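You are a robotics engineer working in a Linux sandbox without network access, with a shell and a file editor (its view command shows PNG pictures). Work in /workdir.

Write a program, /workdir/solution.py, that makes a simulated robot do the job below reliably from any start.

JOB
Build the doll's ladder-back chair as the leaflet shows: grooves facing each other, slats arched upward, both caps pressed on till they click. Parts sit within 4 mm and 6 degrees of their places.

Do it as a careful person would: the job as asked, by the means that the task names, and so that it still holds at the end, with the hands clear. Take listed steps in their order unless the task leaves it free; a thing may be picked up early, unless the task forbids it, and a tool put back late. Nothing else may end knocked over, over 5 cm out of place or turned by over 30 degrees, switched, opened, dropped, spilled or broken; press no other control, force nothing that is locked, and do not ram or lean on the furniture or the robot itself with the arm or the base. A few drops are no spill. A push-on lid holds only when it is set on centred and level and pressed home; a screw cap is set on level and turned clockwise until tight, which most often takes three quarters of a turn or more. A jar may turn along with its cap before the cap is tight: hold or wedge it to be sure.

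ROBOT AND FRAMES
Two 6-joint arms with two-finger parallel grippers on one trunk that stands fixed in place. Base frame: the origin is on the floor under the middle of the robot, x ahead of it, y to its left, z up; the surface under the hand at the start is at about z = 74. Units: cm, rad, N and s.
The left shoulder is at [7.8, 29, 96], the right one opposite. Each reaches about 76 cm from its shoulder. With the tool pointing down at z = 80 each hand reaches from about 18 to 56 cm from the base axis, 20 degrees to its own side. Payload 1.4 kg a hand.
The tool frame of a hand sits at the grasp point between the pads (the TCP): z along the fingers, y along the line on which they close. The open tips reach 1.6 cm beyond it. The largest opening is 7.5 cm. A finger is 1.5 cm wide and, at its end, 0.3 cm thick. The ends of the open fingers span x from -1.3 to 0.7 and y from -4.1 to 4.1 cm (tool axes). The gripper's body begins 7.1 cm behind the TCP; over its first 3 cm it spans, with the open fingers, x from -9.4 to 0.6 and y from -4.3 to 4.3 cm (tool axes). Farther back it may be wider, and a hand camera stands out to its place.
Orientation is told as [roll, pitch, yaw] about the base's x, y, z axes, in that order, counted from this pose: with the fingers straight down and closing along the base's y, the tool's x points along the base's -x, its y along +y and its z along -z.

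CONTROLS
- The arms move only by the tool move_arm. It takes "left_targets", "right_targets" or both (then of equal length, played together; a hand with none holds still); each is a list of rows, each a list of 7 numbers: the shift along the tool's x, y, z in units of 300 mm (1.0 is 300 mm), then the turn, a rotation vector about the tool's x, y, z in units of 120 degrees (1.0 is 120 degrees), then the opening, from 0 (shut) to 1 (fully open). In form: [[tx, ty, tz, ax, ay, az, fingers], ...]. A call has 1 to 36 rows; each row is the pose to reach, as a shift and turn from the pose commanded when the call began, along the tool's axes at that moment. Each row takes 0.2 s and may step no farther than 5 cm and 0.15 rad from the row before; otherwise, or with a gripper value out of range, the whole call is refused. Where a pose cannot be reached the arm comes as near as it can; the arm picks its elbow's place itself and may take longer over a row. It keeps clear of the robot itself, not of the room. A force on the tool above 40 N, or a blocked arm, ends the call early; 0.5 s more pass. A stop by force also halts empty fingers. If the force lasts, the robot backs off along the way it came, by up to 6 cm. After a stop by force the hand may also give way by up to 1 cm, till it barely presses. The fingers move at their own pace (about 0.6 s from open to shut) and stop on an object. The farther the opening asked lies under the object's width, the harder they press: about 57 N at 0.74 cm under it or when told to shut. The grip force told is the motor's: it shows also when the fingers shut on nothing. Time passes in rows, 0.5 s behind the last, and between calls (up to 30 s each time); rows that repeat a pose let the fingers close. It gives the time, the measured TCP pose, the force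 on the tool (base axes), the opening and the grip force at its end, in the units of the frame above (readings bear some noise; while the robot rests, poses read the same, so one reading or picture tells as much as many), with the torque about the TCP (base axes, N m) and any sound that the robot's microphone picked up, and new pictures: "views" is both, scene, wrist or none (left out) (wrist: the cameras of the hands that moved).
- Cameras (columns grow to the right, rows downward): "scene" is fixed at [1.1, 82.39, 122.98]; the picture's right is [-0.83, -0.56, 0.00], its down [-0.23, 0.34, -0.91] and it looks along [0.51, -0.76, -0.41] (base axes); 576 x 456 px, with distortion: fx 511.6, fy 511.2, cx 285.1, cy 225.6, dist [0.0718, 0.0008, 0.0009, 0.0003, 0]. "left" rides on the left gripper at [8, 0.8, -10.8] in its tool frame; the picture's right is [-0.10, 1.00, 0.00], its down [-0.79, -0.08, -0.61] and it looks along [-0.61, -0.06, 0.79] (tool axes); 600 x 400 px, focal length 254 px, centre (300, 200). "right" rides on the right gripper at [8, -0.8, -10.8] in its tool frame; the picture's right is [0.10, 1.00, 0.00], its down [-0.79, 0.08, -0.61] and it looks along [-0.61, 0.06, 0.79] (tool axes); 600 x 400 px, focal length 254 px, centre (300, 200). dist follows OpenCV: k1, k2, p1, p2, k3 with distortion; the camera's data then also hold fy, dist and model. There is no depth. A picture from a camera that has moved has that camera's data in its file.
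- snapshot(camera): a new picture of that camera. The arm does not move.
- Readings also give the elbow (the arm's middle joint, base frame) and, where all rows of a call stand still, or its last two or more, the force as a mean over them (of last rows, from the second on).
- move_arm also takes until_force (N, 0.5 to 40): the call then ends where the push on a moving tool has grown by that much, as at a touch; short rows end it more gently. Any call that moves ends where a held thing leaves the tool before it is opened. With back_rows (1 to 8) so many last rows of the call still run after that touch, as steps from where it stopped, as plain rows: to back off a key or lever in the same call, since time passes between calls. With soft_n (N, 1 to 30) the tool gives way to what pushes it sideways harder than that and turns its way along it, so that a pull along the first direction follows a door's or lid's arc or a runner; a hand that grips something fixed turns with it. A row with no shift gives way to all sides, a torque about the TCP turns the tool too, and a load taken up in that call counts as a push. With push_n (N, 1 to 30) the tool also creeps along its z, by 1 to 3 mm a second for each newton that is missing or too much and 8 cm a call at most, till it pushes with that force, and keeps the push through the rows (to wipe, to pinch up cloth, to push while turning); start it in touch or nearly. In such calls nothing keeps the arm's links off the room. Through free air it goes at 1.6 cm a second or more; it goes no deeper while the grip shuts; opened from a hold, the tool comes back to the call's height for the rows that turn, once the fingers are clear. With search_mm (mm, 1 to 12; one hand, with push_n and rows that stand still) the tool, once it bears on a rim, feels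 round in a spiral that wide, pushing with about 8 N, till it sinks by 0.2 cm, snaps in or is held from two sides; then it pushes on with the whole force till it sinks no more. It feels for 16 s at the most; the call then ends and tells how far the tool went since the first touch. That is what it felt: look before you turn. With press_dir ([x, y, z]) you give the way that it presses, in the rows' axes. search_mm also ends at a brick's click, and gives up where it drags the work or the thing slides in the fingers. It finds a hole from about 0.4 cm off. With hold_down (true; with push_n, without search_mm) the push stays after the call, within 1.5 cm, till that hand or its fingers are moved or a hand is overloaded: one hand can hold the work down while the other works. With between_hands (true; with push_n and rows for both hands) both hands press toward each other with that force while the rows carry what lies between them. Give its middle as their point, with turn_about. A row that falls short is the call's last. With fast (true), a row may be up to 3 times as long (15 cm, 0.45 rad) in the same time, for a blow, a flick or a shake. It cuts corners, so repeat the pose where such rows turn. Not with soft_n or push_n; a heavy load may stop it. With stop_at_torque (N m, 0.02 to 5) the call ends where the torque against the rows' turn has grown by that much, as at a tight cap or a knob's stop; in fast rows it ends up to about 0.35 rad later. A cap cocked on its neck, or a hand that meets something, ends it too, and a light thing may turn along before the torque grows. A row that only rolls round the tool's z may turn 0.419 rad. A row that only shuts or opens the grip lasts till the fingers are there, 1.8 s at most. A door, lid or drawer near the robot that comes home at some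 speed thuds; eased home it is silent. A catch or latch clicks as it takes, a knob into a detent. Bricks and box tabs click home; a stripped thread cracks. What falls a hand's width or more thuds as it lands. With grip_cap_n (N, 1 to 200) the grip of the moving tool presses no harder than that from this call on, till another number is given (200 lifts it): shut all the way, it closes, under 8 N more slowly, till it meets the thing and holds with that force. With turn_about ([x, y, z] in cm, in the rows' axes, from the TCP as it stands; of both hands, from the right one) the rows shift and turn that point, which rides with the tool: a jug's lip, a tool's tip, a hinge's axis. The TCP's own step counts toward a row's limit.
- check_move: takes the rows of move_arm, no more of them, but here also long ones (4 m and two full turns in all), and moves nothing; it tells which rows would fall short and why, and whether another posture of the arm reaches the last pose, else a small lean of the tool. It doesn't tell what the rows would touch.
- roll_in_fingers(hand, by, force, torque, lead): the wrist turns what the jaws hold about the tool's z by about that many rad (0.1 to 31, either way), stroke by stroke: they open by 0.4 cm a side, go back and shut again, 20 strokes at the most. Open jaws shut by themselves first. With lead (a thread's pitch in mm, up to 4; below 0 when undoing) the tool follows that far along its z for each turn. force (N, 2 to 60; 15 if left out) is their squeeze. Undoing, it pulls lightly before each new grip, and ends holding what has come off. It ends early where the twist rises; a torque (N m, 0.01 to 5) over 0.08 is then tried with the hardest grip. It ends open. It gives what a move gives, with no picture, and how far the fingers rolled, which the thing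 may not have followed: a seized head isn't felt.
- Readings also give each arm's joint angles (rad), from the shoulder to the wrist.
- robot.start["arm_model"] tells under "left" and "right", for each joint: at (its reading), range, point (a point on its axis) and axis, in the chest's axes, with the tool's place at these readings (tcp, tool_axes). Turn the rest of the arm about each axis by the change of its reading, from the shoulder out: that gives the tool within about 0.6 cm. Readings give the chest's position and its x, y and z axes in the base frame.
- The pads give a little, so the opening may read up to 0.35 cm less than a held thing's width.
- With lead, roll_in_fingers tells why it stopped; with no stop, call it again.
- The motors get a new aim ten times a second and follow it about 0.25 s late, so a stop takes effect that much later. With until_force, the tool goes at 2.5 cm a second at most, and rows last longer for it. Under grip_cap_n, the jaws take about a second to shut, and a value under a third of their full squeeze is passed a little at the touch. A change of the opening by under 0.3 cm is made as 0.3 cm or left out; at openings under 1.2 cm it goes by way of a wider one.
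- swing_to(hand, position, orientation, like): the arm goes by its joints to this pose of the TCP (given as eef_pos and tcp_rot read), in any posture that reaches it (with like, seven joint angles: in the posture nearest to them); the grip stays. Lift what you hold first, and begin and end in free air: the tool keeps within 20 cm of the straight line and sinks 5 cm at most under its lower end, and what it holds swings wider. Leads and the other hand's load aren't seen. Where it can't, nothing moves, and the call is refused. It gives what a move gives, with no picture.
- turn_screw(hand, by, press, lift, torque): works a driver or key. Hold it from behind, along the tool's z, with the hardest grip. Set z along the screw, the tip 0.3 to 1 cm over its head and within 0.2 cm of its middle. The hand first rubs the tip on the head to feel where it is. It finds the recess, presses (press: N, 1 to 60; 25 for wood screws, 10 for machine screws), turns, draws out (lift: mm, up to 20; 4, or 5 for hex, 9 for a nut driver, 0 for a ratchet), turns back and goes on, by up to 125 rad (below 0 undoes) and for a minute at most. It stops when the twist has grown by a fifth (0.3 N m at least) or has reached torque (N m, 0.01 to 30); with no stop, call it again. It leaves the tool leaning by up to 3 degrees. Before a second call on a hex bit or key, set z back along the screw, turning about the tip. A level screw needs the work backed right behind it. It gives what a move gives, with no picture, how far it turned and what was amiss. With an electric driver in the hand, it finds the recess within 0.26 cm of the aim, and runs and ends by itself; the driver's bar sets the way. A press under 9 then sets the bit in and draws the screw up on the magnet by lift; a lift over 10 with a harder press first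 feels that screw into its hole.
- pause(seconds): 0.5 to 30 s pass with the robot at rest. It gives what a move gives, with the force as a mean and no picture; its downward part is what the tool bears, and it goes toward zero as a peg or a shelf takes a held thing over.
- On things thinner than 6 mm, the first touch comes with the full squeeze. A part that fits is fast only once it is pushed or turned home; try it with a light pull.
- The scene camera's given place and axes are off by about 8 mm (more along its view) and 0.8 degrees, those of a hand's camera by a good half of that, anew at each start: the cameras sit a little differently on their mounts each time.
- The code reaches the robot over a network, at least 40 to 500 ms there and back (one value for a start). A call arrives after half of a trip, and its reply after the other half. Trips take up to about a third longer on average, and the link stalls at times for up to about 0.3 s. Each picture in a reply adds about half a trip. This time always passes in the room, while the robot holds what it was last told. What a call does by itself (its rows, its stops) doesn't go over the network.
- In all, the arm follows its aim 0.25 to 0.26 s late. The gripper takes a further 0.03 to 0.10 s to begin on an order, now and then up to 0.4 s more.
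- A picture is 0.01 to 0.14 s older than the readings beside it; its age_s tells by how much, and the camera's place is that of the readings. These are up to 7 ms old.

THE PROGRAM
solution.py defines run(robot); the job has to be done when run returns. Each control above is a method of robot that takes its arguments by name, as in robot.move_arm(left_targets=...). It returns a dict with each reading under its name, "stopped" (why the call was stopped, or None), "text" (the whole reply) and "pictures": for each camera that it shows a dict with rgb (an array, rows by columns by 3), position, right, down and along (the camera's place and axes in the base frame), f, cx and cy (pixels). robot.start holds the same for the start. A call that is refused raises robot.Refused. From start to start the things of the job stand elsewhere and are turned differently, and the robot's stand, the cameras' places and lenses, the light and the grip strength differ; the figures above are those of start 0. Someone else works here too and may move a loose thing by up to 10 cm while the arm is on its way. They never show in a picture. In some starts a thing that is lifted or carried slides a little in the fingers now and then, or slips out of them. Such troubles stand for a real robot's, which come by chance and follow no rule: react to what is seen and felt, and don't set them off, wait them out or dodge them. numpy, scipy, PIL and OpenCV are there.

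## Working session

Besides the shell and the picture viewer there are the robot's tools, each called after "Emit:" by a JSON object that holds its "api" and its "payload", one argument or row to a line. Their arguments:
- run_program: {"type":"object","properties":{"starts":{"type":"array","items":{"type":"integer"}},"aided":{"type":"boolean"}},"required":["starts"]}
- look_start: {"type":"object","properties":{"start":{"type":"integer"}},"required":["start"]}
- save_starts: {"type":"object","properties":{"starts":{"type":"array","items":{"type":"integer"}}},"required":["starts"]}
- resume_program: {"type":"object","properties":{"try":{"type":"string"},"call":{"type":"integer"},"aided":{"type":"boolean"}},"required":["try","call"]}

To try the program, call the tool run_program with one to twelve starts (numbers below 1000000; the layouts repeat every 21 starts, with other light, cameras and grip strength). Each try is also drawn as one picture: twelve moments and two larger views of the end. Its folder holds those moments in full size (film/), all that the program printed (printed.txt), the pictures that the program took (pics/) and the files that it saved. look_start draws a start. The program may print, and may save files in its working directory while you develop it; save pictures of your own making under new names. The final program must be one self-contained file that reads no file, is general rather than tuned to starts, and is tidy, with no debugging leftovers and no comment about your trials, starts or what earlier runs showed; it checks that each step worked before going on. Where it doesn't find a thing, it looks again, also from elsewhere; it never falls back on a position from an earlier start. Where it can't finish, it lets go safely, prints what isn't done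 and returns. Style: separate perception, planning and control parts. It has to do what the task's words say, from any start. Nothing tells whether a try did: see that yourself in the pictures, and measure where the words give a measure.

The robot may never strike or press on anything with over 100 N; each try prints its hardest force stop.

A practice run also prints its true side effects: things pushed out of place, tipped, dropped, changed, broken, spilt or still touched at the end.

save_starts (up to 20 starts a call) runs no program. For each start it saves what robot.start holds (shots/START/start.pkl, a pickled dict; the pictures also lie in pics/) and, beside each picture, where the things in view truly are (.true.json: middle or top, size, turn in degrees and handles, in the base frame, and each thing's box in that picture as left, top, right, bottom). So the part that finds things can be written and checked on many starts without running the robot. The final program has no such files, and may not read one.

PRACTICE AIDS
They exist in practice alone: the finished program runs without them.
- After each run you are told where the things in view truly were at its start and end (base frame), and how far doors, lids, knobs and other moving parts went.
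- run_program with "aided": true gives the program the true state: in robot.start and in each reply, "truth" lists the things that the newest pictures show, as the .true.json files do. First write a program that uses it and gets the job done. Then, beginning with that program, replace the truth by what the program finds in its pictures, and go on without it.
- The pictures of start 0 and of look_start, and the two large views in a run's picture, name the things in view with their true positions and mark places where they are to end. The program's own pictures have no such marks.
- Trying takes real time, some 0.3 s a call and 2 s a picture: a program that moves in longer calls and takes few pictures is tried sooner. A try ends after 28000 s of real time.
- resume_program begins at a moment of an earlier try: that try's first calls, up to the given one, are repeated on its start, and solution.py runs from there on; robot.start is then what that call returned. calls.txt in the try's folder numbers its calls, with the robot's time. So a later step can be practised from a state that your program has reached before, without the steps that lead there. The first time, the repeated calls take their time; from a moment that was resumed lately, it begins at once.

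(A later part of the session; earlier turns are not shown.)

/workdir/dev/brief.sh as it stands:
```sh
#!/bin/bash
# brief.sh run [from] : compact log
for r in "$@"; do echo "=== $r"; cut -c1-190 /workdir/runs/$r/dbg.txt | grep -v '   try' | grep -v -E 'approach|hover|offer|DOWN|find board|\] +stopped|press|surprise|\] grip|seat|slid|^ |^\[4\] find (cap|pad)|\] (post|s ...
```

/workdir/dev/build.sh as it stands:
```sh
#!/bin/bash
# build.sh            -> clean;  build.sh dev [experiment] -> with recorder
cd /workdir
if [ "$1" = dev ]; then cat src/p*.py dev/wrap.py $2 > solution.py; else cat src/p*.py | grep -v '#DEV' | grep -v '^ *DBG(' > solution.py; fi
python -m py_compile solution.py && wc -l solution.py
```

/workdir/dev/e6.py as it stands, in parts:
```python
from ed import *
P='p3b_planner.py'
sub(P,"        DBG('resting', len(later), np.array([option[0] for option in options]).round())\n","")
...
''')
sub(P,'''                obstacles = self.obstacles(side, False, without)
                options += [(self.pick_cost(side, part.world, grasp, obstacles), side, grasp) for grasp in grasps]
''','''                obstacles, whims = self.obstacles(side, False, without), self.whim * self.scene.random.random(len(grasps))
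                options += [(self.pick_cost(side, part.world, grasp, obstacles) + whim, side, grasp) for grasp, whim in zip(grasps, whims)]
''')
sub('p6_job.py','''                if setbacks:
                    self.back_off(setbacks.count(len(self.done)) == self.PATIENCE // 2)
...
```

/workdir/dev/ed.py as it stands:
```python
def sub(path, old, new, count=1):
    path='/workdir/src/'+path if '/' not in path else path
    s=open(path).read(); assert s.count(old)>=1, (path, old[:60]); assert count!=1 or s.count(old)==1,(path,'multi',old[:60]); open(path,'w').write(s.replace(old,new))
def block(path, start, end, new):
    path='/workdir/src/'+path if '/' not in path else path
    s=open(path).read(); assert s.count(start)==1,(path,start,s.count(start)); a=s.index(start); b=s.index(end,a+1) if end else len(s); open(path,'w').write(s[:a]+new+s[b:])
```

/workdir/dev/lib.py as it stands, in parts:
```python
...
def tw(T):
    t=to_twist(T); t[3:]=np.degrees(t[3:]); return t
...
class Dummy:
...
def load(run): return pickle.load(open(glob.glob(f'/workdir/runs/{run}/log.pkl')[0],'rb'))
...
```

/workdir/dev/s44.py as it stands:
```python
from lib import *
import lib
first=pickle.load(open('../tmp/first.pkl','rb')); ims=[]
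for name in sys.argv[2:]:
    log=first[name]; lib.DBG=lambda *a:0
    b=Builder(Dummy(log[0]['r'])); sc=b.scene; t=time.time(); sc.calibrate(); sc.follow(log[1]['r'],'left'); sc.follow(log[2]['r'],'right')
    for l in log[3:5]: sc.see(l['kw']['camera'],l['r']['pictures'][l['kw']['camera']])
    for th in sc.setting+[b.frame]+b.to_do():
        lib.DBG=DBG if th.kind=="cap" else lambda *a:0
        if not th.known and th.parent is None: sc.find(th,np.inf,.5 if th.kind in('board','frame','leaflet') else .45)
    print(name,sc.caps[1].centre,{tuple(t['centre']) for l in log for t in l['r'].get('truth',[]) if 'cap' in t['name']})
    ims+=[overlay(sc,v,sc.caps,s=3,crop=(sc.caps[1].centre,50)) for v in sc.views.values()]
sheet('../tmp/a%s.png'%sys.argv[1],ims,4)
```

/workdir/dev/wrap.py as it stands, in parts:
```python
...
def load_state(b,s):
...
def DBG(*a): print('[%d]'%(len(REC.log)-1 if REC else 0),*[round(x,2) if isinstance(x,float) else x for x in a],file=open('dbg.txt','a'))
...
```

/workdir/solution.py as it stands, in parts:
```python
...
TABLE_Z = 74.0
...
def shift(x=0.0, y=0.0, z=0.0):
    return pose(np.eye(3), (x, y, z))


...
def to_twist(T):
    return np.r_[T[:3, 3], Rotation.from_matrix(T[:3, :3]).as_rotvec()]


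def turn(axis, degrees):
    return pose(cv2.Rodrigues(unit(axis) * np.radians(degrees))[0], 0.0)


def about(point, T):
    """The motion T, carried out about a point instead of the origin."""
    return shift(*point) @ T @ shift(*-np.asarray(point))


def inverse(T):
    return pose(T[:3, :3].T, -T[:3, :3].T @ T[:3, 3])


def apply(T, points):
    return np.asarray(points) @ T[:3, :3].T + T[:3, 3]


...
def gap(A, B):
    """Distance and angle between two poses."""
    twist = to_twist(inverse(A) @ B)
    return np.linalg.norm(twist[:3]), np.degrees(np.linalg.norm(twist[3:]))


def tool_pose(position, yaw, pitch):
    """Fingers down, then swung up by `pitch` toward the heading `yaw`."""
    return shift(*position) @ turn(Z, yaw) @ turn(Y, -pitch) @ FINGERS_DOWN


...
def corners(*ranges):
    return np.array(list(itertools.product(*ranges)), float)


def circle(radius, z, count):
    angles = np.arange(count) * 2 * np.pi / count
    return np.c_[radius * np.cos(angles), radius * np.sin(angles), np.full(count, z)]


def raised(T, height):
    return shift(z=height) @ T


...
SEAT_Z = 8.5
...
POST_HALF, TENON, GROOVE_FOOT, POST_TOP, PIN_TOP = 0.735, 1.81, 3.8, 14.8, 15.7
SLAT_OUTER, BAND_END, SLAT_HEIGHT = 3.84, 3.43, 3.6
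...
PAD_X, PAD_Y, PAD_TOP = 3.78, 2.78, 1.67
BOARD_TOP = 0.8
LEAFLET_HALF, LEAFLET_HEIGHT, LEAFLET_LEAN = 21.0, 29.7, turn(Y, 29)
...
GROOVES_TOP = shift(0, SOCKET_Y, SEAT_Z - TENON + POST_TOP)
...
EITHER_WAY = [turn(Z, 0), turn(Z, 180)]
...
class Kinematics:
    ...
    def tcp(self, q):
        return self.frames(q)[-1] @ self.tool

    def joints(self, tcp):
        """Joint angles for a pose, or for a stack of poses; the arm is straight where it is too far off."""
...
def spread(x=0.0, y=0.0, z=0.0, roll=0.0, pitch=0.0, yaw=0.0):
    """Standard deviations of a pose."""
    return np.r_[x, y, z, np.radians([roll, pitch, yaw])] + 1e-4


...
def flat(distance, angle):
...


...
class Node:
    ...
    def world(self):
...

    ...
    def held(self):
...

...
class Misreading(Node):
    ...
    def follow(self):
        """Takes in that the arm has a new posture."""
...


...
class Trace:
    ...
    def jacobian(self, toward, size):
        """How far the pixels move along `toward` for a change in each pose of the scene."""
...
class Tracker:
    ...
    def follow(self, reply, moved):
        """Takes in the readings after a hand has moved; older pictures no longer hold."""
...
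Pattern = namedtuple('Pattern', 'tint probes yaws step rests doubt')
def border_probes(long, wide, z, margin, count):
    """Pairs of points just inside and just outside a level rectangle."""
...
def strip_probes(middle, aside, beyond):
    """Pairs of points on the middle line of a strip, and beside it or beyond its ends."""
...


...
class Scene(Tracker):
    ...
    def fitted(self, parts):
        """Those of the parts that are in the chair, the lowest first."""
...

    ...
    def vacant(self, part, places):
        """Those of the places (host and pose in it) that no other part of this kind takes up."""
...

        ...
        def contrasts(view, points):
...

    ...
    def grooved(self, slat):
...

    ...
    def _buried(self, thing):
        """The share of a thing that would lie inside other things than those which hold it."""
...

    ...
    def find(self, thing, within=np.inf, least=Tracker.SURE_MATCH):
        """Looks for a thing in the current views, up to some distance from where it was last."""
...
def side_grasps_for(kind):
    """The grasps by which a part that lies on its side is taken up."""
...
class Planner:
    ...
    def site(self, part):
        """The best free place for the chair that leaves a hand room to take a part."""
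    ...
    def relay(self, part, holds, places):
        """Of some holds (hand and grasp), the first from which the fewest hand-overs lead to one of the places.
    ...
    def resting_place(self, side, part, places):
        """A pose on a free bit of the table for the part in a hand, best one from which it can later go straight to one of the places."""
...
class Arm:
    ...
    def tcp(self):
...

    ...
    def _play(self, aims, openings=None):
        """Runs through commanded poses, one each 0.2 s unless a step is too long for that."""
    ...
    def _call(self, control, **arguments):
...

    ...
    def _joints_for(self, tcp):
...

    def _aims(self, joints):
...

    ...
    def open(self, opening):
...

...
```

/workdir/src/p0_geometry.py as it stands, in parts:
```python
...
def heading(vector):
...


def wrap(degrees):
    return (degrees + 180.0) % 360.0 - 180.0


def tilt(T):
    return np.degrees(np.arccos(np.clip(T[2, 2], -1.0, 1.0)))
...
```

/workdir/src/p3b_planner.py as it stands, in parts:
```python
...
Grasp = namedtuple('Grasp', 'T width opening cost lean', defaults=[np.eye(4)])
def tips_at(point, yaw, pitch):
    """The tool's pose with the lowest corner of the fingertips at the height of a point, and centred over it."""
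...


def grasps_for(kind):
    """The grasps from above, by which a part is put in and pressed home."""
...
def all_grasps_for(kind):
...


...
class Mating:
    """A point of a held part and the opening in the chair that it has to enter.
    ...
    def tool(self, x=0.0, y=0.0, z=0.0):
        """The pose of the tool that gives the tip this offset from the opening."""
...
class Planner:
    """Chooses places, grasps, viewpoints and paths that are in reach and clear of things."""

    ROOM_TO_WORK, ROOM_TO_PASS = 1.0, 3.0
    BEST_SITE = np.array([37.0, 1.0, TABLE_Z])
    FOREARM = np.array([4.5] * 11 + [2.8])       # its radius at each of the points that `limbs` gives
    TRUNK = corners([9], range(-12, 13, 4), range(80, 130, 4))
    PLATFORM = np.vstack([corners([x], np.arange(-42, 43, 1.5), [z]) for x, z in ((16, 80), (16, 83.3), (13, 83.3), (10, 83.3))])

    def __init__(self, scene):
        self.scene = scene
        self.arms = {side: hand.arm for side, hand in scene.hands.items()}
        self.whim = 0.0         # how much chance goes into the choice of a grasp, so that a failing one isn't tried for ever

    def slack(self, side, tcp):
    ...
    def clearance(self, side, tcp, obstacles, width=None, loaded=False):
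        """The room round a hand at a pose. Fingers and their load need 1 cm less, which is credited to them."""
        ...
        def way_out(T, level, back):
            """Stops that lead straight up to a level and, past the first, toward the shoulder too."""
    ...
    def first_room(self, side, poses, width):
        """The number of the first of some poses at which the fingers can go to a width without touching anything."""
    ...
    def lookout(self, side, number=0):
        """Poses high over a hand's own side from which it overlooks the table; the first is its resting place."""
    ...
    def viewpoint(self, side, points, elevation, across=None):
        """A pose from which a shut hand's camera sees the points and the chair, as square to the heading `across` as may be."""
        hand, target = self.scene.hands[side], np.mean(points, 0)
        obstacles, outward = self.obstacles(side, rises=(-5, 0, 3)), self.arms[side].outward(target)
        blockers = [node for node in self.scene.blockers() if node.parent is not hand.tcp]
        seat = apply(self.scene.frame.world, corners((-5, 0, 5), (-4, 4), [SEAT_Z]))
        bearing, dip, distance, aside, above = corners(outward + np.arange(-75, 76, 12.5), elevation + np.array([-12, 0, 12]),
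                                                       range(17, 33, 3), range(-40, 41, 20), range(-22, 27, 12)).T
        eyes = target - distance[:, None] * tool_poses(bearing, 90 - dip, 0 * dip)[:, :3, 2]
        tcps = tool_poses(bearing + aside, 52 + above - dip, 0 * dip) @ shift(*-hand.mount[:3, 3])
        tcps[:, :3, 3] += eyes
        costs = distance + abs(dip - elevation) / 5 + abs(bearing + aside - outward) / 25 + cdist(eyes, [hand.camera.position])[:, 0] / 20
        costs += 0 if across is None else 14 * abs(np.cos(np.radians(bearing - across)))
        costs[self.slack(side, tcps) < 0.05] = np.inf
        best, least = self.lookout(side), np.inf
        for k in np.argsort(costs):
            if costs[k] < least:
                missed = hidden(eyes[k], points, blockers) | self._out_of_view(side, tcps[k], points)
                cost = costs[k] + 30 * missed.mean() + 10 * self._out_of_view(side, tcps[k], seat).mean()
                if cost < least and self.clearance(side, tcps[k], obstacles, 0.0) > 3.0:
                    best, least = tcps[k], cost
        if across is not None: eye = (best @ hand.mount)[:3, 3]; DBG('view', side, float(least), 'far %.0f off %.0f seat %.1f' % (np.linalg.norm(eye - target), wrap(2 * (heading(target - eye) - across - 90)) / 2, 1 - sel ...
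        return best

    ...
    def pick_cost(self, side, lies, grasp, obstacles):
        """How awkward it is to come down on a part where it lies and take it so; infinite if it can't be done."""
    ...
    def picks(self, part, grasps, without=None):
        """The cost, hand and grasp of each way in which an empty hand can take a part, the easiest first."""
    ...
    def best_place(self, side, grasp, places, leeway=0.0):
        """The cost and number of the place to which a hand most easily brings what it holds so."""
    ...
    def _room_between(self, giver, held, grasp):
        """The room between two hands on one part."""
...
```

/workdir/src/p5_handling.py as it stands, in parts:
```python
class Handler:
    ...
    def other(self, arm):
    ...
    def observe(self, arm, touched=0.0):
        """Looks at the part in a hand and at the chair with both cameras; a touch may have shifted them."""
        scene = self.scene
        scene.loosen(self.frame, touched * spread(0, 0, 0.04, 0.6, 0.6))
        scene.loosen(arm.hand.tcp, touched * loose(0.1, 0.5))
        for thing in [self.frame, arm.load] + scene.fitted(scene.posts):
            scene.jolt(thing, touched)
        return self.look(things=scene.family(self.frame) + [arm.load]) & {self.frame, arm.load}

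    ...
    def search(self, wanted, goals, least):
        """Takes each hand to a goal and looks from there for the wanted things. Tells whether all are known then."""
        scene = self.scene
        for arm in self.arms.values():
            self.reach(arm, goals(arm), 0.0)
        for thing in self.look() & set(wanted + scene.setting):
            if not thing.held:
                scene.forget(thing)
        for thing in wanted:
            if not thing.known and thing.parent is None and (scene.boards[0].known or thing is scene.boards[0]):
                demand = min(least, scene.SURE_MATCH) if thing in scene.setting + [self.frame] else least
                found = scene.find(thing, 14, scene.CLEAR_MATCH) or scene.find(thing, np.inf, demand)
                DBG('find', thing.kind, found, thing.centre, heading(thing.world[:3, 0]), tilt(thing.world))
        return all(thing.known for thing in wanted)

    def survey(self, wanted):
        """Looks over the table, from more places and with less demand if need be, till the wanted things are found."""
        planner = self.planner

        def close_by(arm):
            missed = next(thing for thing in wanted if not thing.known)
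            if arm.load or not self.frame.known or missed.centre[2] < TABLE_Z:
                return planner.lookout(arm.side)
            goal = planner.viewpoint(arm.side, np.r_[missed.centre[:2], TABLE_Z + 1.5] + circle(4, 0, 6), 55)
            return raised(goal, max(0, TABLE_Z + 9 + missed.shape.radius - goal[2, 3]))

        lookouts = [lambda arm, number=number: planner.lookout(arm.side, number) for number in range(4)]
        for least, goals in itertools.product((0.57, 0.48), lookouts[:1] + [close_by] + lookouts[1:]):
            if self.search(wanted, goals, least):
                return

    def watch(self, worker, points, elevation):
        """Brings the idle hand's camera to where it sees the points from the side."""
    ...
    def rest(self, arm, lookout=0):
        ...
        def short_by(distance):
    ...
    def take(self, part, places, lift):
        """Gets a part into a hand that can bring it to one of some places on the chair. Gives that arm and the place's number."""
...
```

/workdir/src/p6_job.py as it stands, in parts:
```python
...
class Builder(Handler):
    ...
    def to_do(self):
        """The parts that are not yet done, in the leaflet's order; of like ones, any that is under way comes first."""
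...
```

```bash
cd /workdir/dev; python - <<'E'
from ed import *
sub('p0_geometry.py','''def wrap(degrees):
    return (degrees + 180.0) % 360.0 - 180.0


''','')
sub('p3b_planner.py','wrap(2 * (heading(target - eye) - across - 90)) / 2','(heading(target - eye) - across) % 180 - 90')
sub('p5_handling.py','''                found = scene.find(thing, 14, scene.CLEAR_MATCH) or scene.find(thing, np.inf, demand)
                DBG('find', thing.kind, found,''','''                if not scene.find(thing, 14, scene.CLEAR_MATCH):
                    scene.find(thing, np.inf, demand)
                DBG('find', thing.kind, thing.known,''')
E
./build.sh; cp ../solution.py ../tmp/before.py; cd ../src; awk 'length>120 && !/DBG|#DEV/ {print substr(FILENAME,1,3) ":" FNR ":" $0}' p*.py
```

```text
2399 solution.py
p2_:83:        self.levers = np.array([(arm.tcp(ahead + step) - arm.tcp(ahead))[:3, 3] for step in self.STEP * np.eye(6)]) / self.STEP
p2_:126:        return self.arm.joints(shift(*self.error.offsets @ self.error.levers) @ tcp @ inverse(self.tcp.T)) - self.error.offsets
p2_:219:                    J[:, node.slot] += sign * np.c_[pull @ W[:3, :3], np.cross(self.points - W[:3, 3], pull) @ W[:3, :3]] @ node.freedom
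p2_:366:        moves = np.stack([np.vstack([t.jacobian(axis, len(root)) for t in traces])[chosen] @ root for axis in np.eye(2)], 1)
p2b:38:        return [Pattern('board', border_probes(12.25, 12.25, BOARD_TOP, 1.6, 5), range(0, 90, 6), 1.2, turned(90), flat(1, 4))]
p2b:42:        return [Pattern('pad', apply(LEAFLET_LEAN, probes), range(-20, 21, 4), 1.2, [np.eye(4)], spread(0.8, 0.8, 0.1, 0, 3, 3))]
p2b:44:        return [Pattern('wood', border_probes(4.7, 4.7, SEAT_Z, 1.4, 4), range(0, 90, 15), 1.0, turned(30), flat(1.6, 9))]
p2b:46:        return [Pattern('pad', border_probes(PAD_X, PAD_Y, 1.3, 1.0, 3), range(0, 180, 15), 0.8, turned(45, span=180), flat(0.7, 12))]
p2b:49:        return [Pattern('wood', np.stack([circle(0.3, 1.2, 10), circle(2.0, 1.2, 10)], 1), [0], 0.4, rests, flat(0.5, 15))]
p2b:54:    return [Pattern('wood', strip_probes(apply(rest, middle), 1.3 * rest[:3, 2], 1.4 * X), range(0, span, 12), 0.5, [rest], askew)
p2b:71:        self.holders = {'post': [(board, shift(x, 6, BOARD_TOP) @ turn(Z, -90)) for board, x in zip(self.boards[::-1], (-6, 6))],
p2b:152:        return [(frame, raised(lowest, height), doubt) for height in np.arange(0, GROOVES_TOP[2, 3] - lowest[2, 3] - 0.4, 0.7)]
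p2b:166:        holders = [(host, T @ roll, spread(0.6, 0.15, 0.4, 5, 7, 4)) for host, T in self.vacant(part, self.holders.get(part.kind, []))
p2b:209:            contrast = np.hstack([contrasts(view, spots[:, None, None] + apply(turn(Z, yaw), pattern.probes)) for view in views])
p2b:210:            scores.append(np.nansum(contrast, 1) / np.maximum(np.isfinite(contrast).sum(1) + 1, 0.7 * len(pattern.probes)))
p2b:304:            match -= 0.5 * self._buried(thing) + 0.1 * any(np.linalg.norm(thing.centre - decoy) < 2 for decoy in self.decoys)
p3b:43:        spots = [roll @ shift(z=height) @ turn(Y, 90) @ way for roll in turned(90) for height in (3.2, 5) for way in EITHER_WAY]
p3b:71:    return [Grasp(tips_at(point, yaw, pitch), 0.0, 0.0, pitch / 30) for yaw in (0, 90, 180, 270) for pitch in (10, 25, 40)]
p3b:75:    """The ways of setting the rear fingertip of an open hand on a point of the seat, leaning away from the chair's back."""
p3b:112:    PLATFORM = np.vstack([corners([x], np.arange(-42, 43, 1.5), [z]) for x, z in ((16, 80), (16, 83.3), (13, 83.3), (10, 83.3))])
p3b:117:        self.whim = 0.0         # how much chance goes into the choice of a grasp, so that a failing one isn't tried for ever
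p3b:138:                   if without not in thing.lineage and (not thing.held or (with_other_hand and other.tcp in thing.lineage))]
p3b:142:            groups += [(apply(raised(node.world, rise), node.shape.skin), berth) for node in other.fingers + [other.palm]]
p3b:144:        return np.vstack([points for points, _ in groups]), np.concatenate([np.full(len(p), berth) for p, berth in groups])
p3b:155:        room = min(*(cdist(forearm, points) - berths).min(1) - self.FOREARM, cdist(eye, column).min() - 9, cdist(eye, upper_arm).min() - 7.3)
p3b:182:            needed = min([self.ROOM_TO_PASS] + [room - 0.4 + np.linalg.norm((T[:3, 3] - at) * (0.35, 0.35, 0.1)) for at, room in ends])
p3b:188:            return [T] + [shift(*step) @ T for step in np.linspace(min(height, 3) * Z, height * Z + back * inward, 2 + int(height / 7))]
p3b:192:                                    for level in [low, low + 4, low + 9, *np.arange(high, 117, 4)] for back in (0, 7, 14)]
p3b:210:        return next((k for k, T in enumerate(poses) if all(self.clearance(side, T, obstacles, w) > 2.5 for w in widths)), len(poses) - 1)
p3b:215:        return max([least, *itertools.takewhile(lambda depth: self.clearance(side, raised(tcp, -depth), obstacles) > 1.3, depths)])
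p3b:219:        x, y, z, yaw, pitch = [(28, 26, 104, -6, 13), (30, 38, 102, 14, 0), (30, 17, 103, 5, 0), (37, 22, 103, 15, 26)][number]
p3b:231:        """A pose from which a shut hand's camera sees the points and the chair, as square to the heading `across` as may be."""
p3b:236:        bearing, dip, distance, aside, above = corners(outward + np.arange(-75, 76, 12.5), elevation + np.array([-12, 0, 12]),
p3b:241:        costs = distance + abs(dip - elevation) / 5 + abs(bearing + aside - outward) / 25 + cdist(eyes, [hand.camera.position])[:, 0] / 20
p3b:266:                     if self.pick_cost(side, part.world, grasp, (apply(stance, chair), np.full(len(chair), 1.8))) < np.inf), stances[0])
p3b:293:                obstacles, whims = self.obstacles(side, False, without), self.whim * self.scene.random.random(len(grasps))
p3b:294:                options += [(self.pick_cost(side, part.world, grasp, obstacles) + whim, side, grasp) for grasp, whim in zip(grasps, whims)]
p3b:302:            if strains[k] < np.inf and self.clearance(side, tcps[k], obstacles, grasp.width + 0.8) > self.ROOM_TO_WORK - leeway:
p3b:308:        return [grasp._replace(cost=cost) for grasp in grasps if (cost := self.best_place(side, grasp, places)[0]) < np.inf]
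p3b:322:        points = np.vstack([finger.shape.skin + m * held.width / 2 * Y for m, finger in zip((-1, 1), giving.fingers)] + [giving.palm.shape.skin])
p3b:338:        """Yields the giver's pose and the taker's grasp for each way of handing over a part held so, the easiest first."""
p3b:340:        grasps = [grasp for grasp in grasps if gap(grasp.lean, np.eye(4))[1] < 1 and self._room_between(giver, held, grasp) > 0.45]
p3b:388:        """A pose on a free bit of the table for the part in a hand, best one from which it can later go straight to one of the places."""
p3b:393:        room = cdist(spots[:, :2], obstacles[0][obstacles[0][:, 2] > TABLE_Z + BOARD_TOP + 0.1, :2]).min(1) - part.shape.radius
p3b:394:        spot = spots[np.argmin(abs(np.linalg.norm((spots - arm.base)[:, :2], axis=1) - 33) / 4 + 20 * np.ptp(heights, 1) - np.minimum(room, 10))]
p3b:396:        for number, attitude in enumerate([part.world] + [tool_pose((0, 0, 0), 0, pitch) @ part.T for pitch in (15, -20, -38)]):
p3b:398:                place = shift(*spot - np.r_[apply(place, part.shape.centre)[:2], apply(place, part.shape.vertices)[:, 2].min()]) @ place
p3b:400:                ease = min([30] + [self.pick_cost(side, place, grasp, obstacles) for grasp in later if (place @ grasp.T)[2, 2] < -0.8])
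p3b:407:        """The hand, grasp and turn that bring a part to a goal's spot, turned as far toward the goal as one grasp can."""
p3b:418:                            options.append((cost + 5 * (left_over > 0) + left_over / 20 + 4 * tight, side, grasp, angle))
p4_:61:            targets = [np.r_[to_twist(inverse(self.aim) @ aim) / units, opening / self.WIDEST].tolist() for aim, opening in batch]
p4_:92:            self._call(self.robot.swing_to, hand=self.side, position=self.aim[:3, 3].tolist(), orientation=angles.tolist(),
p4_:106:        change = len(poses) if opening in (None, self.opening) else min(self.planner.first_room(self.side, poses, opening) + 1, len(poses) - 1)
p4_:107:        self._play(self._aims([self._joints_for(T) for T in poses]), [self.opening] * change + [opening] * (len(poses) - change))
p4_:140:        self._play(self._aims([self.model.joints(T) for T in way_up] + [end + k * run_up for k in (1, 0.7, 0.4, 0.2, 0.07, 0, 0)]))
p4_:145:        """Bears down on what the tool, at about the pose `goal`, touches at a point: with each of the forces in turn."""
p5_:135:            if self.planner.slack(arm.side, short_by(0)) < -0.05 or (arm.aside(short_by(0), up) > 2.5 and not lengthwise):
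p5_:163:        """Passes a part to the other hand, or lays it down handily, as a step toward a hold that gets it to one of the targets."""
p5_:192:            if near and not askew and (part.held or scene.fitted([part]) or planner.picks(part, all_grasps_for(part.kind))):
p5_:201:        """Gets a part into a hand that can bring it to one of some places on the chair. Gives that arm and the place's number."""
p5_:260:        """Carries a part to above its opening, high enough even if it slides in the fingers, and sets the other hand to watch."""
p5_:277:        """Lowers a part till each of its points in turn has entered its opening, and tries anew where one lands on a rim.
p5_:293:                sway = aside + wiggle * np.sin(np.outer(np.arange(len(heights)), (1.1, 1.45)) + self.scene.random.uniform(0, 2 * np.pi, 2))
p5_:299:                    arm.follow([about(mating.opening[:3, 3], turn(Z, twist)) @ mating.tool(z=-2 * depth) for twist in twists])
p6_:20:                for part in sorted(parts, key=lambda part: (not part.held, not scene.fitted([part]), part.parent is not None))
p6_:86:            if not scene.grooved(slat) and not scene.fitted(scene.caps) and self.planner.picks(slat, grasps_for('slat')):
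p6_:97:        arm, number = self.take(slat, [raised(GROOVES_TOP, 3.5) @ way for way in EITHER_WAY], 4.5 if scene.fitted([slat]) else 2.0)
p6_:103:            matings.append(Mating(slat, apply(way, m * SLAT_OUTER * X), turn(Y, 6 * ahead) @ way, post, (0.44, 0, POST_TOP)))
p6_:161:        """Presses the cap in hand straight down, ever harder till it clicks. One that is held from the side is only set on.
p6_:192:        """Sets the pad against the front of the recess, with the hand leaning away from the chair's back, and lets it sink in."""
p6_:207:        outward = max((X, -X, Y, -Y), key=lambda way: np.sort(underside @ way)[2:].mean() - abs(way) @ (PAD_X, PAD_Y, 0))
p6_:212:        options = [(hook.cost + self.planner.best_place(side, hook._replace(T=raised(hook.T, 1.8)), [self.frame.world], 0.3)[0], side, hook)
p6_:294:        print('Not done: ' + ', '.join(part.kind for part in self.to_do()) + '.' if self.to_do() else 'The chair is built.')
```

```bash
cd /workdir/dev; cp -r ../src ../bak/src_pre_tidy; cat > tidy1.py <<'E'
import glob
R={}
def L(f,a,text,b=None): R.setdefault(f,[]).append((a,b or a,text.strip('\n')))
L('p2_',83,'''
        moves = [arm.tcp(ahead + step) - arm.tcp(ahead) for step in self.STEP * np.eye(6)]
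        self.levers = np.array(moves)[:, :3, 3] / self.STEP''')
L('p2_',126,'''
        offsets = self.error.offsets
        return self.arm.joints(shift(*offsets @ self.error.levers) @ tcp @ inverse(self.tcp.T)) - offsets''')
L('p2_',219,'''
                    moment = np.cross(self.points - W[:3, 3], pull)
                    J[:, node.slot] += sign * np.c_[pull @ W[:3, :3], moment @ W[:3, :3]] @ node.freedom''')
L('p2_',366,'''
        moves = np.stack([np.vstack([trace.jacobian(axis, len(root)) for trace in traces])[chosen] @ root
                          for axis in np.eye(2)], 1)''')
L('p2b',38,'''
        probes = border_probes(12.25, 12.25, BOARD_TOP, 1.6, 5)
        return [Pattern('board', probes, range(0, 90, 6), 1.2, turned(90), flat(1, 4))]''')
L('p2b',42,'''
        doubt = spread(0.8, 0.8, 0.1, 0, 3, 3)
        return [Pattern('pad', apply(LEAFLET_LEAN, probes), range(-20, 21, 4), 1.2, [np.eye(4)], doubt)]''')
L('p2b',44,'''
        probes = border_probes(4.7, 4.7, SEAT_Z, 1.4, 4)
        return [Pattern('wood', probes, range(0, 90, 15), 1.0, turned(30), flat(1.6, 9))]''')
L('p2b',46,'''
        probes = border_probes(PAD_X, PAD_Y, 1.3, 1.0, 3)
        return [Pattern('pad', probes, range(0, 180, 15), 0.8, turned(45, span=180), flat(0.7, 12))]''')
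L('p2b',49,'''
        probes = np.stack([circle(0.3, 1.2, 10), circle(2.0, 1.2, 10)], 1)
        return [Pattern('wood', probes, [0], 0.4, rests, flat(0.5, 15))]''')
L('p2b',54,'''
    return [Pattern('wood', strip_probes(apply(rest, middle), 1.3 * rest[:3, 2], 1.4 * X),
                    range(0, span, 12), 0.5, [rest], askew)''')
L('p2b',71,'''
        self.holders = {'post': [(board, shift(x, 6, BOARD_TOP) @ turn(Z, -90))
                                 for board, x in zip(self.boards[::-1], (-6, 6))],''')
L('p2b',152,'''
        heights = np.arange(0, GROOVES_TOP[2, 3] - lowest[2, 3] - 0.4, 0.7)
        return [(frame, raised(lowest, height), doubt) for height in heights]''')
L('p2b',166,'''
        holders = [(host, T @ roll, spread(0.6, 0.15, 0.4, 5, 7, 4))
                   for host, T in self.vacant(part, self.holders.get(part.kind, []))''')
L('p2b',209,'''
            probes = spots[:, None, None] + apply(turn(Z, yaw), pattern.probes)
            contrast = np.hstack([contrasts(view, probes) for view in views])
            count = np.maximum(np.isfinite(contrast).sum(1) + 1, 0.7 * len(pattern.probes))
            scores.append(np.nansum(contrast, 1) / count)''',210)
L('p2b',304,'''
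            match -= 0.5 * self._buried(thing)
            match -= 0.1 * any(np.linalg.norm(thing.centre - decoy) < 2 for decoy in self.decoys)''')
L('p3b',43,'''
        spots = [roll @ shift(z=height) @ turn(Y, 90) @ way
                 for roll in turned(90) for height in (3.2, 5) for way in EITHER_WAY]''')
L('p3b',71,'''
    return [Grasp(tips_at(point, yaw, pitch), 0.0, 0.0, pitch / 30)
            for yaw in (0, 90, 180, 270) for pitch in (10, 25, 40)]''')
L('p3b',75,'''
    """The ways of setting an open hand's rear fingertip on a point of the seat, leaning away from the back."""''')
L('p3b',112,'''
    PLATFORM = np.vstack([corners([x], np.arange(-42, 43, 1.5), [z])
                          for x, z in ((16, 80), (16, 83.3), (13, 83.3), (10, 83.3))])''')
L('p3b',117,'''
        self.whim = 0.0         # how much chance goes into choosing a grasp, so that a failing one isn't kept up''')
L('p3b',138,'''
                   if without not in thing.lineage
                   and (not thing.held or (with_other_hand and other.tcp in thing.lineage))]''')
L('p3b',142,'''
            groups += [(apply(raised(node.world, rise), node.shape.skin), berth)
                       for node in other.fingers + [other.palm]]''')
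L('p3b',144,'''
        berths = np.concatenate([np.full(len(points), berth) for points, berth in groups])
        return np.vstack([points for points, _ in groups]), berths''')
L('p3b',155,'''
        room = min(*(cdist(forearm, points) - berths).min(1) - self.FOREARM,
                   cdist(eye, column).min() - 9, cdist(eye, upper_arm).min() - 7.3)''')
L('p3b',182,'''
            near_ends = [room - 0.4 + np.linalg.norm((T[:3, 3] - at) * (0.35, 0.35, 0.1)) for at, room in ends]
            return min(self.ROOM_TO_PASS, *near_ends) - self.clearance(side, T, obstacles, width, True)''',183)
L('p3b',188,'''
            steps = np.linspace(min(height, 3) * Z, height * Z + back * inward, 2 + int(height / 7))
            return [T] + [shift(*step) @ T for step in steps]''')
L('p3b',191,'''
        levels = [low, low + 4, low + 9, *np.arange(high, 117, 4)]
        routes = [[start, goal]] + [way_out(start, level, back) + way_out(goal, level, back)[::-1]
                                    for level in levels for back in (0, 7, 14)]''',192)
L('p3b',210,'''
        return next((k for k, T in enumerate(poses)
                     if all(self.clearance(side, T, obstacles, w) > 2.5 for w in widths)), len(poses) - 1)''')
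L('p3b',215,'''
        free = itertools.takewhile(lambda depth: self.clearance(side, raised(tcp, -depth), obstacles) > 1.3, depths)
        return max(free, default=least)''')
L('p3b',219,'''
        x, y, z, yaw, pitch = self.LOOKOUTS[number]''')
L('p3b',231,'''
        """A pose from which a shut hand's camera sees the points and the chair, best square to the heading `across`."""''')
L('p3b',236,'''
        bearing, dip, distance, aside, above = corners(
            outward + np.arange(-75, 76, 12.5), elevation + np.array([-12, 0, 12]),
            range(17, 33, 3), range(-40, 41, 20), range(-22, 27, 12)).T''',237)
L('p3b',241,'''
        costs = distance + abs(dip - elevation) / 5 + abs(bearing + aside - outward) / 25
        costs += cdist(eyes, [hand.camera.position])[:, 0] / 20''')
L('p3b',265,'''
        berths = np.full(len(chair), 1.8)
        return next((stance for stance in stances for _, side, grasp in holds
                     if self.pick_cost(side, part.world, grasp, (apply(stance, chair), berths)) < np.inf), stances[0])''',266)
L('p3b',293,'''
                obstacles = self.obstacles(side, False, without)
                options += [(self.pick_cost(side, part.world, grasp, obstacles) + whim, side, grasp)
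                            for grasp, whim in zip(grasps, self.whim * self.scene.random.random(len(grasps)))]''',294)
L('p3b',302,'''
            if strains[k] == np.inf:
                break
            if self.clearance(side, tcps[k], obstacles, grasp.width + 0.8) > self.ROOM_TO_WORK - leeway:''')
L('p3b',308,'''
        return [grasp._replace(cost=cost) for grasp in grasps
                if (cost := self.best_place(side, grasp, places)[0]) < np.inf]''')
L('p3b',322,'''
        fingers = [finger.shape.skin + m * held.width / 2 * Y for m, finger in zip((-1, 1), giving.fingers)]
        points = apply(inverse(grasp.T) @ held.T, np.vstack(fingers + [giving.palm.shape.skin]))''',323)
L('p3b',338,'''
        """Yields the giver's pose and the taker's grasp for each way of handing a part over, the easiest first."""''')
L('p3b',340,'''
        grasps = [grasp for grasp in grasps
                  if gap(grasp.lean, np.eye(4))[1] < 1 and self._room_between(giver, held, grasp) > 0.45]''')
L('p3b',388,'''
        """A free spot for the part in a hand, best with a pose from which it can later go straight to a place."""''')
L('p3b',393,'''
        standing = obstacles[0][obstacles[0][:, 2] > TABLE_Z + BOARD_TOP + 0.1]
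        room = cdist(spots[:, :2], standing[:, :2]).min(1) - part.shape.radius
        out = np.linalg.norm((spots - arm.base)[:, :2], axis=1)
        spot = spots[np.argmin(abs(out - 33) / 4 + 20 * np.ptp(heights, 1) - np.minimum(room, 10))]''',394)
L('p3b',396,'''
        attitudes = [part.world] + [tool_pose((0, 0, 0), 0, pitch) @ part.T for pitch in (15, -20, -38)]
        for number, attitude in enumerate(attitudes):''')
L('p3b',398,'''
                foot = np.r_[apply(place, part.shape.centre)[:2], apply(place, part.shape.vertices)[:, 2].min()]
                place = shift(*spot - foot) @ place''')
L('p3b',400,'''
                ease = min([30] + [self.pick_cost(side, place, grasp, obstacles)
                                   for grasp in later if (place @ grasp.T)[2, 2] < -0.8])''')
L('p3b',407,'''
        """The hand, grasp and turn that bring a part to a goal's spot, turned as far its way as one grasp can."""''')
L('p3b',418,'''
                            total = cost + 5 * (left_over > 0) + left_over / 20 + 4 * tight
                            options.append((total, side, grasp, angle))''')
L('p4_',61,'''
            targets = [np.r_[to_twist(inverse(self.aim) @ aim) / units, opening / self.WIDEST].tolist()
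                       for aim, opening in batch]''')
L('p4_',92,'''
            posture = [float(angle) for angle in self.reply[self.side + '_joint angles']]
            self._call(self.robot.swing_to, hand=self.side, position=self.aim[:3, 3].tolist(),
                       orientation=angles.tolist(), like=posture)''',93)
L('p4_',106,'''
        change = len(poses)
        if opening not in (None, self.opening):
            change = min(self.planner.first_room(self.side, poses, opening) + 1, len(poses) - 1)
        openings = [self.opening] * change + [opening] * (len(poses) - change)
        self._play(self._aims([self._joints_for(T) for T in poses]), openings)''',107)
L('p4_',140,'''
        way_down = [end + share * run_up for share in (1, 0.7, 0.4, 0.2, 0.07, 0, 0)]
        self._play(self._aims([self.model.joints(T) for T in way_up] + way_down))''')
L('p4_',145,'''
        """Bears down, with each force in turn, on what the tool at about the pose `goal` touches at a point."""''')
L('p5_',135,'''
            out_of_reach = self.planner.slack(arm.side, short_by(0)) < -0.05
            if out_of_reach or (arm.aside(short_by(0), up) > 2.5 and not lengthwise):''')
L('p5_',163,'''
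        """Passes a part to the other hand, or lays it down handily, toward a hold that gets it to a target."""''')
L('p5_',192,'''
            if near and not askew:
                if part.held or scene.fitted([part]) or planner.picks(part, all_grasps_for(part.kind)):
                    return''',193)
L('p5_',201,'''
        """Gets a part into a hand that can bring it to one of some places. Gives the arm and the place's number."""''')
L('p5_',260,'''
        """Carries a part to above its opening, high enough even if it slides, and sets the other hand to watch."""''')
L('p5_',277,'''
        """Lowers a part till each of its points in turn has entered its opening; tries anew where one lands on a rim.''')
L('p5_',293,'''
                phases = np.outer(np.arange(len(heights)), (1.1, 1.45)) + self.scene.random.uniform(0, 2 * np.pi, 2)
                sway = aside + wiggle * np.sin(phases)''')
L('p5_',298,'''
                    twists = [turn(Z, 3.5 * np.sin(phase)) for phase in np.linspace(0, 6 * np.pi, 25)]
                    arm.follow([about(mating.opening[:3, 3], twist) @ mating.tool(z=-2 * depth) for twist in twists])''',299)
L('p6_',19,'''

        def rank(part):
            return not part.held, not scene.fitted([part]), part.parent is not None

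        return [part for parts in (scene.posts, scene.slats, scene.caps, [scene.pad])
                for part in sorted(parts, key=rank) if part not in self.done]''',21)
L('p6_',86,'''
            wedged = not scene.grooved(slat)
            if wedged and not scene.fitted(scene.caps) and self.planner.picks(slat, grasps_for('slat')):''')
L('p6_',97,'''
        places = [raised(GROOVES_TOP, 3.5) @ way for way in EITHER_WAY]
        arm, number = self.take(slat, places, 4.5 if scene.fitted([slat]) else 2.0)''')
L('p6_',103,'''
            end = apply(way, m * SLAT_OUTER * X)
            matings.append(Mating(slat, end, turn(Y, 6 * ahead) @ way, post, (0.44, 0, POST_TOP)))''')
L('p6_',161,'''
        """Presses the cap in hand straight down, ever harder till it clicks. One held from the side is only set on.''')
L('p6_',192,'''
        """Sets the pad against the front of the recess, with the hand leaning away from the back, and lets it sink."""''')
L('p6_',207,'''
        outward = max((X, -X, Y, -Y),
                      key=lambda way: np.sort(underside @ way)[2:].mean() - abs(way) @ (PAD_X, PAD_Y, 0))''')
L('p6_',212,'''
        above = [self.frame.world @ shift(z=1.8)]
        options = [(hook.cost + self.planner.best_place(side, hook, above, 0.3)[0], side, hook)''')
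L('p6_',294,'''
        missing = ', '.join(part.kind for part in self.to_do())
        print(f'Not done: {missing}.' if missing else 'The chair is built.')''')
for f,rs in R.items():
    p,=glob.glob('/workdir/src/%s*.py'%f); ls=open(p).read().split('\n')
    for a,b,t in sorted(rs,reverse=True):
        if b>a: print(f,a,[x.strip()[:70] for x in ls[a-1:b]])
        ls[a-1:b]=t.split('\n')
    open(p,'w').write('\n'.join(ls))
from ed import *
sub('p3b_planner.py','''    FOREARM = np''','''    LOOKOUTS = [(28, 26, 104, -6, 13), (30, 38, 102, 14, 0), (30, 17, 103, 5, 0), (37, 22, 103, 15, 26)]
    FOREARM = np''')
sub('p5_handling.py','''        lookouts = [lambda arm, number=number: planner.lookout(arm.side, number) for number in range(4)]''','''        lookouts = [lambda arm, k=k: planner.lookout(arm.side, k) for k in range(len(planner.LOOKOUTS))]''')
sub('p6_job.py','''        scene = self.scene
        def rank''','''        scene = self.scene

        def rank''')
E
python tidy1.py; ./build.sh; awk 'length>120' ../solution.py; export OMP_NUM_THREADS=1 OPENBLAS_NUM_THREADS=1; (timeout 550 python fake.py 8 3 > ../tmp/o0.txt &  python s44.py 1 018_start45 018_start36 > ../tmp/o1.txt; wait); cat ../tmp/o0.txt ../tmp/o1.txt | sed 's/<[^>]*>//g'; sed -n 1,200p toy.py | tail -30
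```

```text
p2b 209 ['contrast = np.hstack([contrasts(view, spots[:, None, None] + apply(tur', 'scores.append(np.nansum(contrast, 1) / np.maximum(np.isfinite(contrast']
p3b 393 ['room = cdist(spots[:, :2], obstacles[0][obstacles[0][:, 2] > TABLE_Z +', 'spot = spots[np.argmin(abs(np.linalg.norm((spots - arm.base)[:, :2], a']
p3b 322 ['points = np.vstack([finger.shape.skin + m * held.width / 2 * Y for m, ', 'points = apply(inverse(grasp.T) @ held.T, points)']
p3b 293 ['obstacles, whims = self.obstacles(side, False, without), self.whim * s', 'options += [(self.pick_cost(side, part.world, grasp, obstacles) + whim']
p3b 265 ['return next((stance for stance in stances for _, side, grasp in holds', 'if self.pick_cost(side, part.world, grasp, (apply(stance, chair), np.f']
p3b 236 ['bearing, dip, distance, aside, above = corners(outward + np.arange(-75', 'range(17, 33, 3), range(-40, 41, 20), range(-22, 27, 12)).T']
p3b 191 ['routes = [[start, goal]] + [way_out(start, level, back) + way_out(goal', 'for level in [low, low + 4, low + 9, *np.arange(high, 117, 4)] for bac']
p3b 182 ['needed = min([self.ROOM_TO_PASS] + [room - 0.4 + np.linalg.norm((T[:3,', 'return needed - self.clearance(side, T, obstacles, width, True)']
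p4_ 106 ['change = len(poses) if opening in (None, self.opening) else min(self.p', 'self._play(self._aims([self._joints_for(T) for T in poses]), [self.ope']
p4_ 92 ['self._call(self.robot.swing_to, hand=self.side, position=self.aim[:3, ', "like=[float(angle) for angle in self.reply[self.side + '_joint angles'"]
p5_ 298 ['twists = 3.5 * np.sin(np.linspace(0, 6 * np.pi, 25))', 'arm.follow([about(mating.opening[:3, 3], turn(Z, twist)) @ mating.tool']
p5_ 192 ['if near and not askew and (part.held or scene.fitted([part]) or planne', 'return']
p6_ 19 ['return [part for parts in (scene.posts, scene.slats, scene.caps, [scen', 'for part in sorted(parts, key=lambda part: (not part.held, not scene.f', 'if part not in self.done]']
2459 solution.py
The chair is built.
8 ok cpu 96 rows 1742 calls 179 shov:r post:r  post:l  slat:l  1.0 3.2 5.5  slat:l  1.0 3.2 5.4  slat:l  1.0 2.4 3.8  cap:l  cap:r  pad:r     
The chair is built.
3 ok cpu 54 rows 1858 calls 192 shov:l shov:l post:r  post:l  slat:l  1.0 3.2 5.5  slat:l  1.0 3.2 5.4  slat:l  1.0 2.4 3.8  cap:l  cap:r  pad:r     
   try cap 0.94 0.74 [42.39 -9.52 76.02] 0.0 False
018_start45 [ 0.   -0.    1.22] {(29.2, 46.8, 74.9), (42.4, -9.1, 76.0)}
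   try cap 0.92 0.75 [26.27 -8.91 75.22] 0.0 False
   try cap 0.69 0.64 [50.83 49.9  76.02] 0.0 False
018_start36 [50.83 49.91 76.02] {(51.1, 49.6, 76.0), (26.3, -8.9, 75.2)}
            load=next((x for x in w.things if x.parent is H.tcp),None); want=row[6]*7.5
            if load:
                p=s.place(load)
                if p and p[2][2,3]<0:
                    H.read.T=p[0].world@p[1]@inverse(load.seen_from(H.read))
                    if load.kind=='cap' and p[2][2,3]<-1.8 and load not in s.snapped: s.snapped.append(load); text='heard: snap'
                if want>H.width+.2:
                    w.put(load,p[0],raised(p[1],3*(f'stick{s.grips}' in s.events)),spread()) if p else s.fall(load,0); H.open_to(want)
                    if f'stick{s.grips}' in s.events: s.stuck=(load,p[1])
                elif f'drop{s.grips}' in s.events and s.since>=2:
                    s.fall(load,3); H.open_to(0); stopped='the held thing left the tool'; DBG('  toy dropped',load.kind,load.centre); break
            else:
                if want<H.width and want==0 and d==0:
                    g=corners(np.arange(-1,.61,.2),np.arange(-H.width/2-.6,H.width/2+.6,.02),np.arange(.2,1.6,.1))
                    for x in w.things[8::-1]:
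                        y=g[x.shape.distance(apply(inverse(x.seen_from(H.tcp)),g))<0,1] if np.linalg.norm(x.centre-H.tcp.position)<12 else []
                        if len(y):
                            w.put(x,H.tcp,shift(y=-(y.max()+y.min())/2)@x.seen_from(H.tcp),spread()); want=y.max()-y.min()-.05; s.grips+=1; s.since=0; break
                H.open_to(want)
                if s.stuck and np.linalg.norm(apply(H.tcp.world,1.6*Z)-apply(s.stuck[0].world,3.3*Z))<.8: s.stuck[0].T=s.stuck[1]; s.stuck=None
        if f'move{s.grips}' in s.events and s.since==4: w.frame.T=shift(*s.rng.uniform((3,-4),(7,4)))@w.frame.T@turn(Z,s.rng.uniform(-30,30)); DBG('  toy moved frame')
        s.r=dict(s.r,text=text,stopped=stopped); T=H.read.T; s.r[h+'_eef_pos']=T[:3,3]; s.r[h+'_tcp_rot']=Rotation.from_matrix((T@FINGERS_DOWN)[:3,:3]).as_euler('xyz'); s.r[h+'_width']=H.width
        return s.r
if __name__=='__main__':
    for a in sys.argv[1:]:
        n,_,ev=a.partition(':'); R=Toy(int(n),ev.split(',')); f=open(f'../tmp/toy_{n}.txt','w'); t=time.time()
        DBG=lib.DBG=lambda *a: print('[%d]'%R.calls,*[round(x,2) if isinstance(x,float) else x for x in a],file=f,flush=True)
        try: run(R)
        except Exception: print(traceback.format_exc()[-900:])
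        print(a,'cpu %.0f calls %d pics %d'%(time.time()-t,R.calls,R.pics),'in chair:',len(R.w.family(R.w.frame))-1,'snapped',len(R.snapped),flush=True)
```

```bash
cd /workdir/dev; export OMP_NUM_THREADS=1 OPENBLAS_NUM_THREADS=1; ./brief.sh 023_start65 | grep -v -E 'gauge|view|sits' | head -30
cat > s45.py <<'E'
from lib import *
import lib
log=load('023_start65'); i=next(i for i,l in enumerate(log) if l.get('stack') and 'thread_slat' in l['stack'] and 'offer' in l['stack'])
for f in ('../tmp/before.py','../solution.py'):
    g={}; exec(open(f).read(),g); b=g['Builder'](Dummy(log[0]['r'])); load_state(b,log[i]['state'])
    arm=next(a for a in b.arms.values() if a.load); part=arm.load; P=b.planner; tg=[b.frame.world@raised(GROOVES_TOP,3.5)@w for w in EITHER_WAY]
    r=P.relay(part,[(arm.side,side_grasps_for('slat')[6])],tg)
    print(tw(P.resting_place(arm.side,part,tg)),r and tw(r[1][0]),tw(P.site(b.scene.caps[0])))
E
python s45.py
```

```text
=== 023_start65
[4] find leaflet True [77.91  3.16 87.04] -8.25 0.63
[4] find frame True [54.97 -3.99 78.25] -132.18 0.0
[4] shove right [ 0.85 -3.97  9.68] 61.01 [37.  1.]
[23] astray ['pad']
[25] astray ['pad']
[27] astray ['pad']
[47] shallow [-0.01 -0.   -0.04] [-0.8  0.6 -0.8]
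[80] shallow [-0.02  0.    0.  ] [-0.8 -0.6 -0.4]
[89] shallow [-0.04  0.03  0.  ] [0.6 0.3 0.6]
[217]     heard: thud | stopped in row 24 (left hand): the held thing left the tool
[217] TROUBLE the slat has slipped out 
[223] find slat True [39.72 15.46 74.22] 162.87 88.31
[227] inspect [('po', 80), ('po', 82), ('sl', 77)]
[236] hand over left [ 30.21  -2.78 109.85] [-0.6  -0.05  2.27 -4.15 -1.05 -0.56] [   1.9     1.4     2.     27.83 -111.63  111.63
[238] TROUBLE the slat has slipped out 
[244] find slat True [41.08 23.41 75.02] 155.59 90.77
[248] inspect [('po', 81), ('po', 82), ('sl', 78)]
[257] hand over left [ 28.82   0.6  106.29] [-0.58 -0.23  2.46 -4.   -0.95 -0.57] [   1.9     1.4     2.     27.83 -111.63  111.63
[276] hand over right [ 39.92 -22.73  94.41] [-0.12  0.43  1.36 -1.57  0.44 -1.51] [ -0.59   0.     3.38   0.   137.     0.  ]
[411]     heard: snap
[450]     heard: snap
[459] find pad True [ 53.3  -37.13  75.64] 153.0 0.0
[490] pull [ 0.05  0.08 -0.52] 0.21
[503] inspect [('po', 81), ('po', 76), ('sl', 76), ('sl', 76), ('sl', 76), ('ca', 76), ('ca', 69), ('pa', 76)]
[ 34.04  15.02  74.03  -1.25  -1.57 133.93] None [ 37.     1.    74.     0.     0.   -71.09]
[ 34.04  15.02  74.03  -1.25  -1.57 133.93] None [ 37.     1.    74.     0.     0.   -71.09]
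```

```bash
cd /workdir; dev/build.sh; cp -r src bak/src_025; cp solution.py bak/solution_025.py; grep -n -i -E 'dbg|#dev|truth|pickle|open\(.*[\x27"]|trial|start [0-9]' solution.py | head
```

```text
2459 solution.py
826:        trials = self.random.normal(size=(3000, len(sizes))) * self.random.uniform(0.3, 1.3, (3000, 1))
828:            rows, columns = views[0].index(pixels + (trials @ moves).reshape(len(trials), -1, 2))
830:            best = trials[np.argsort(0.003 * (trials ** 2).sum(1) - scores)[:80]]
832:            trials = np.vstack([best, np.repeat(best, 12, 0) + scatter])
```

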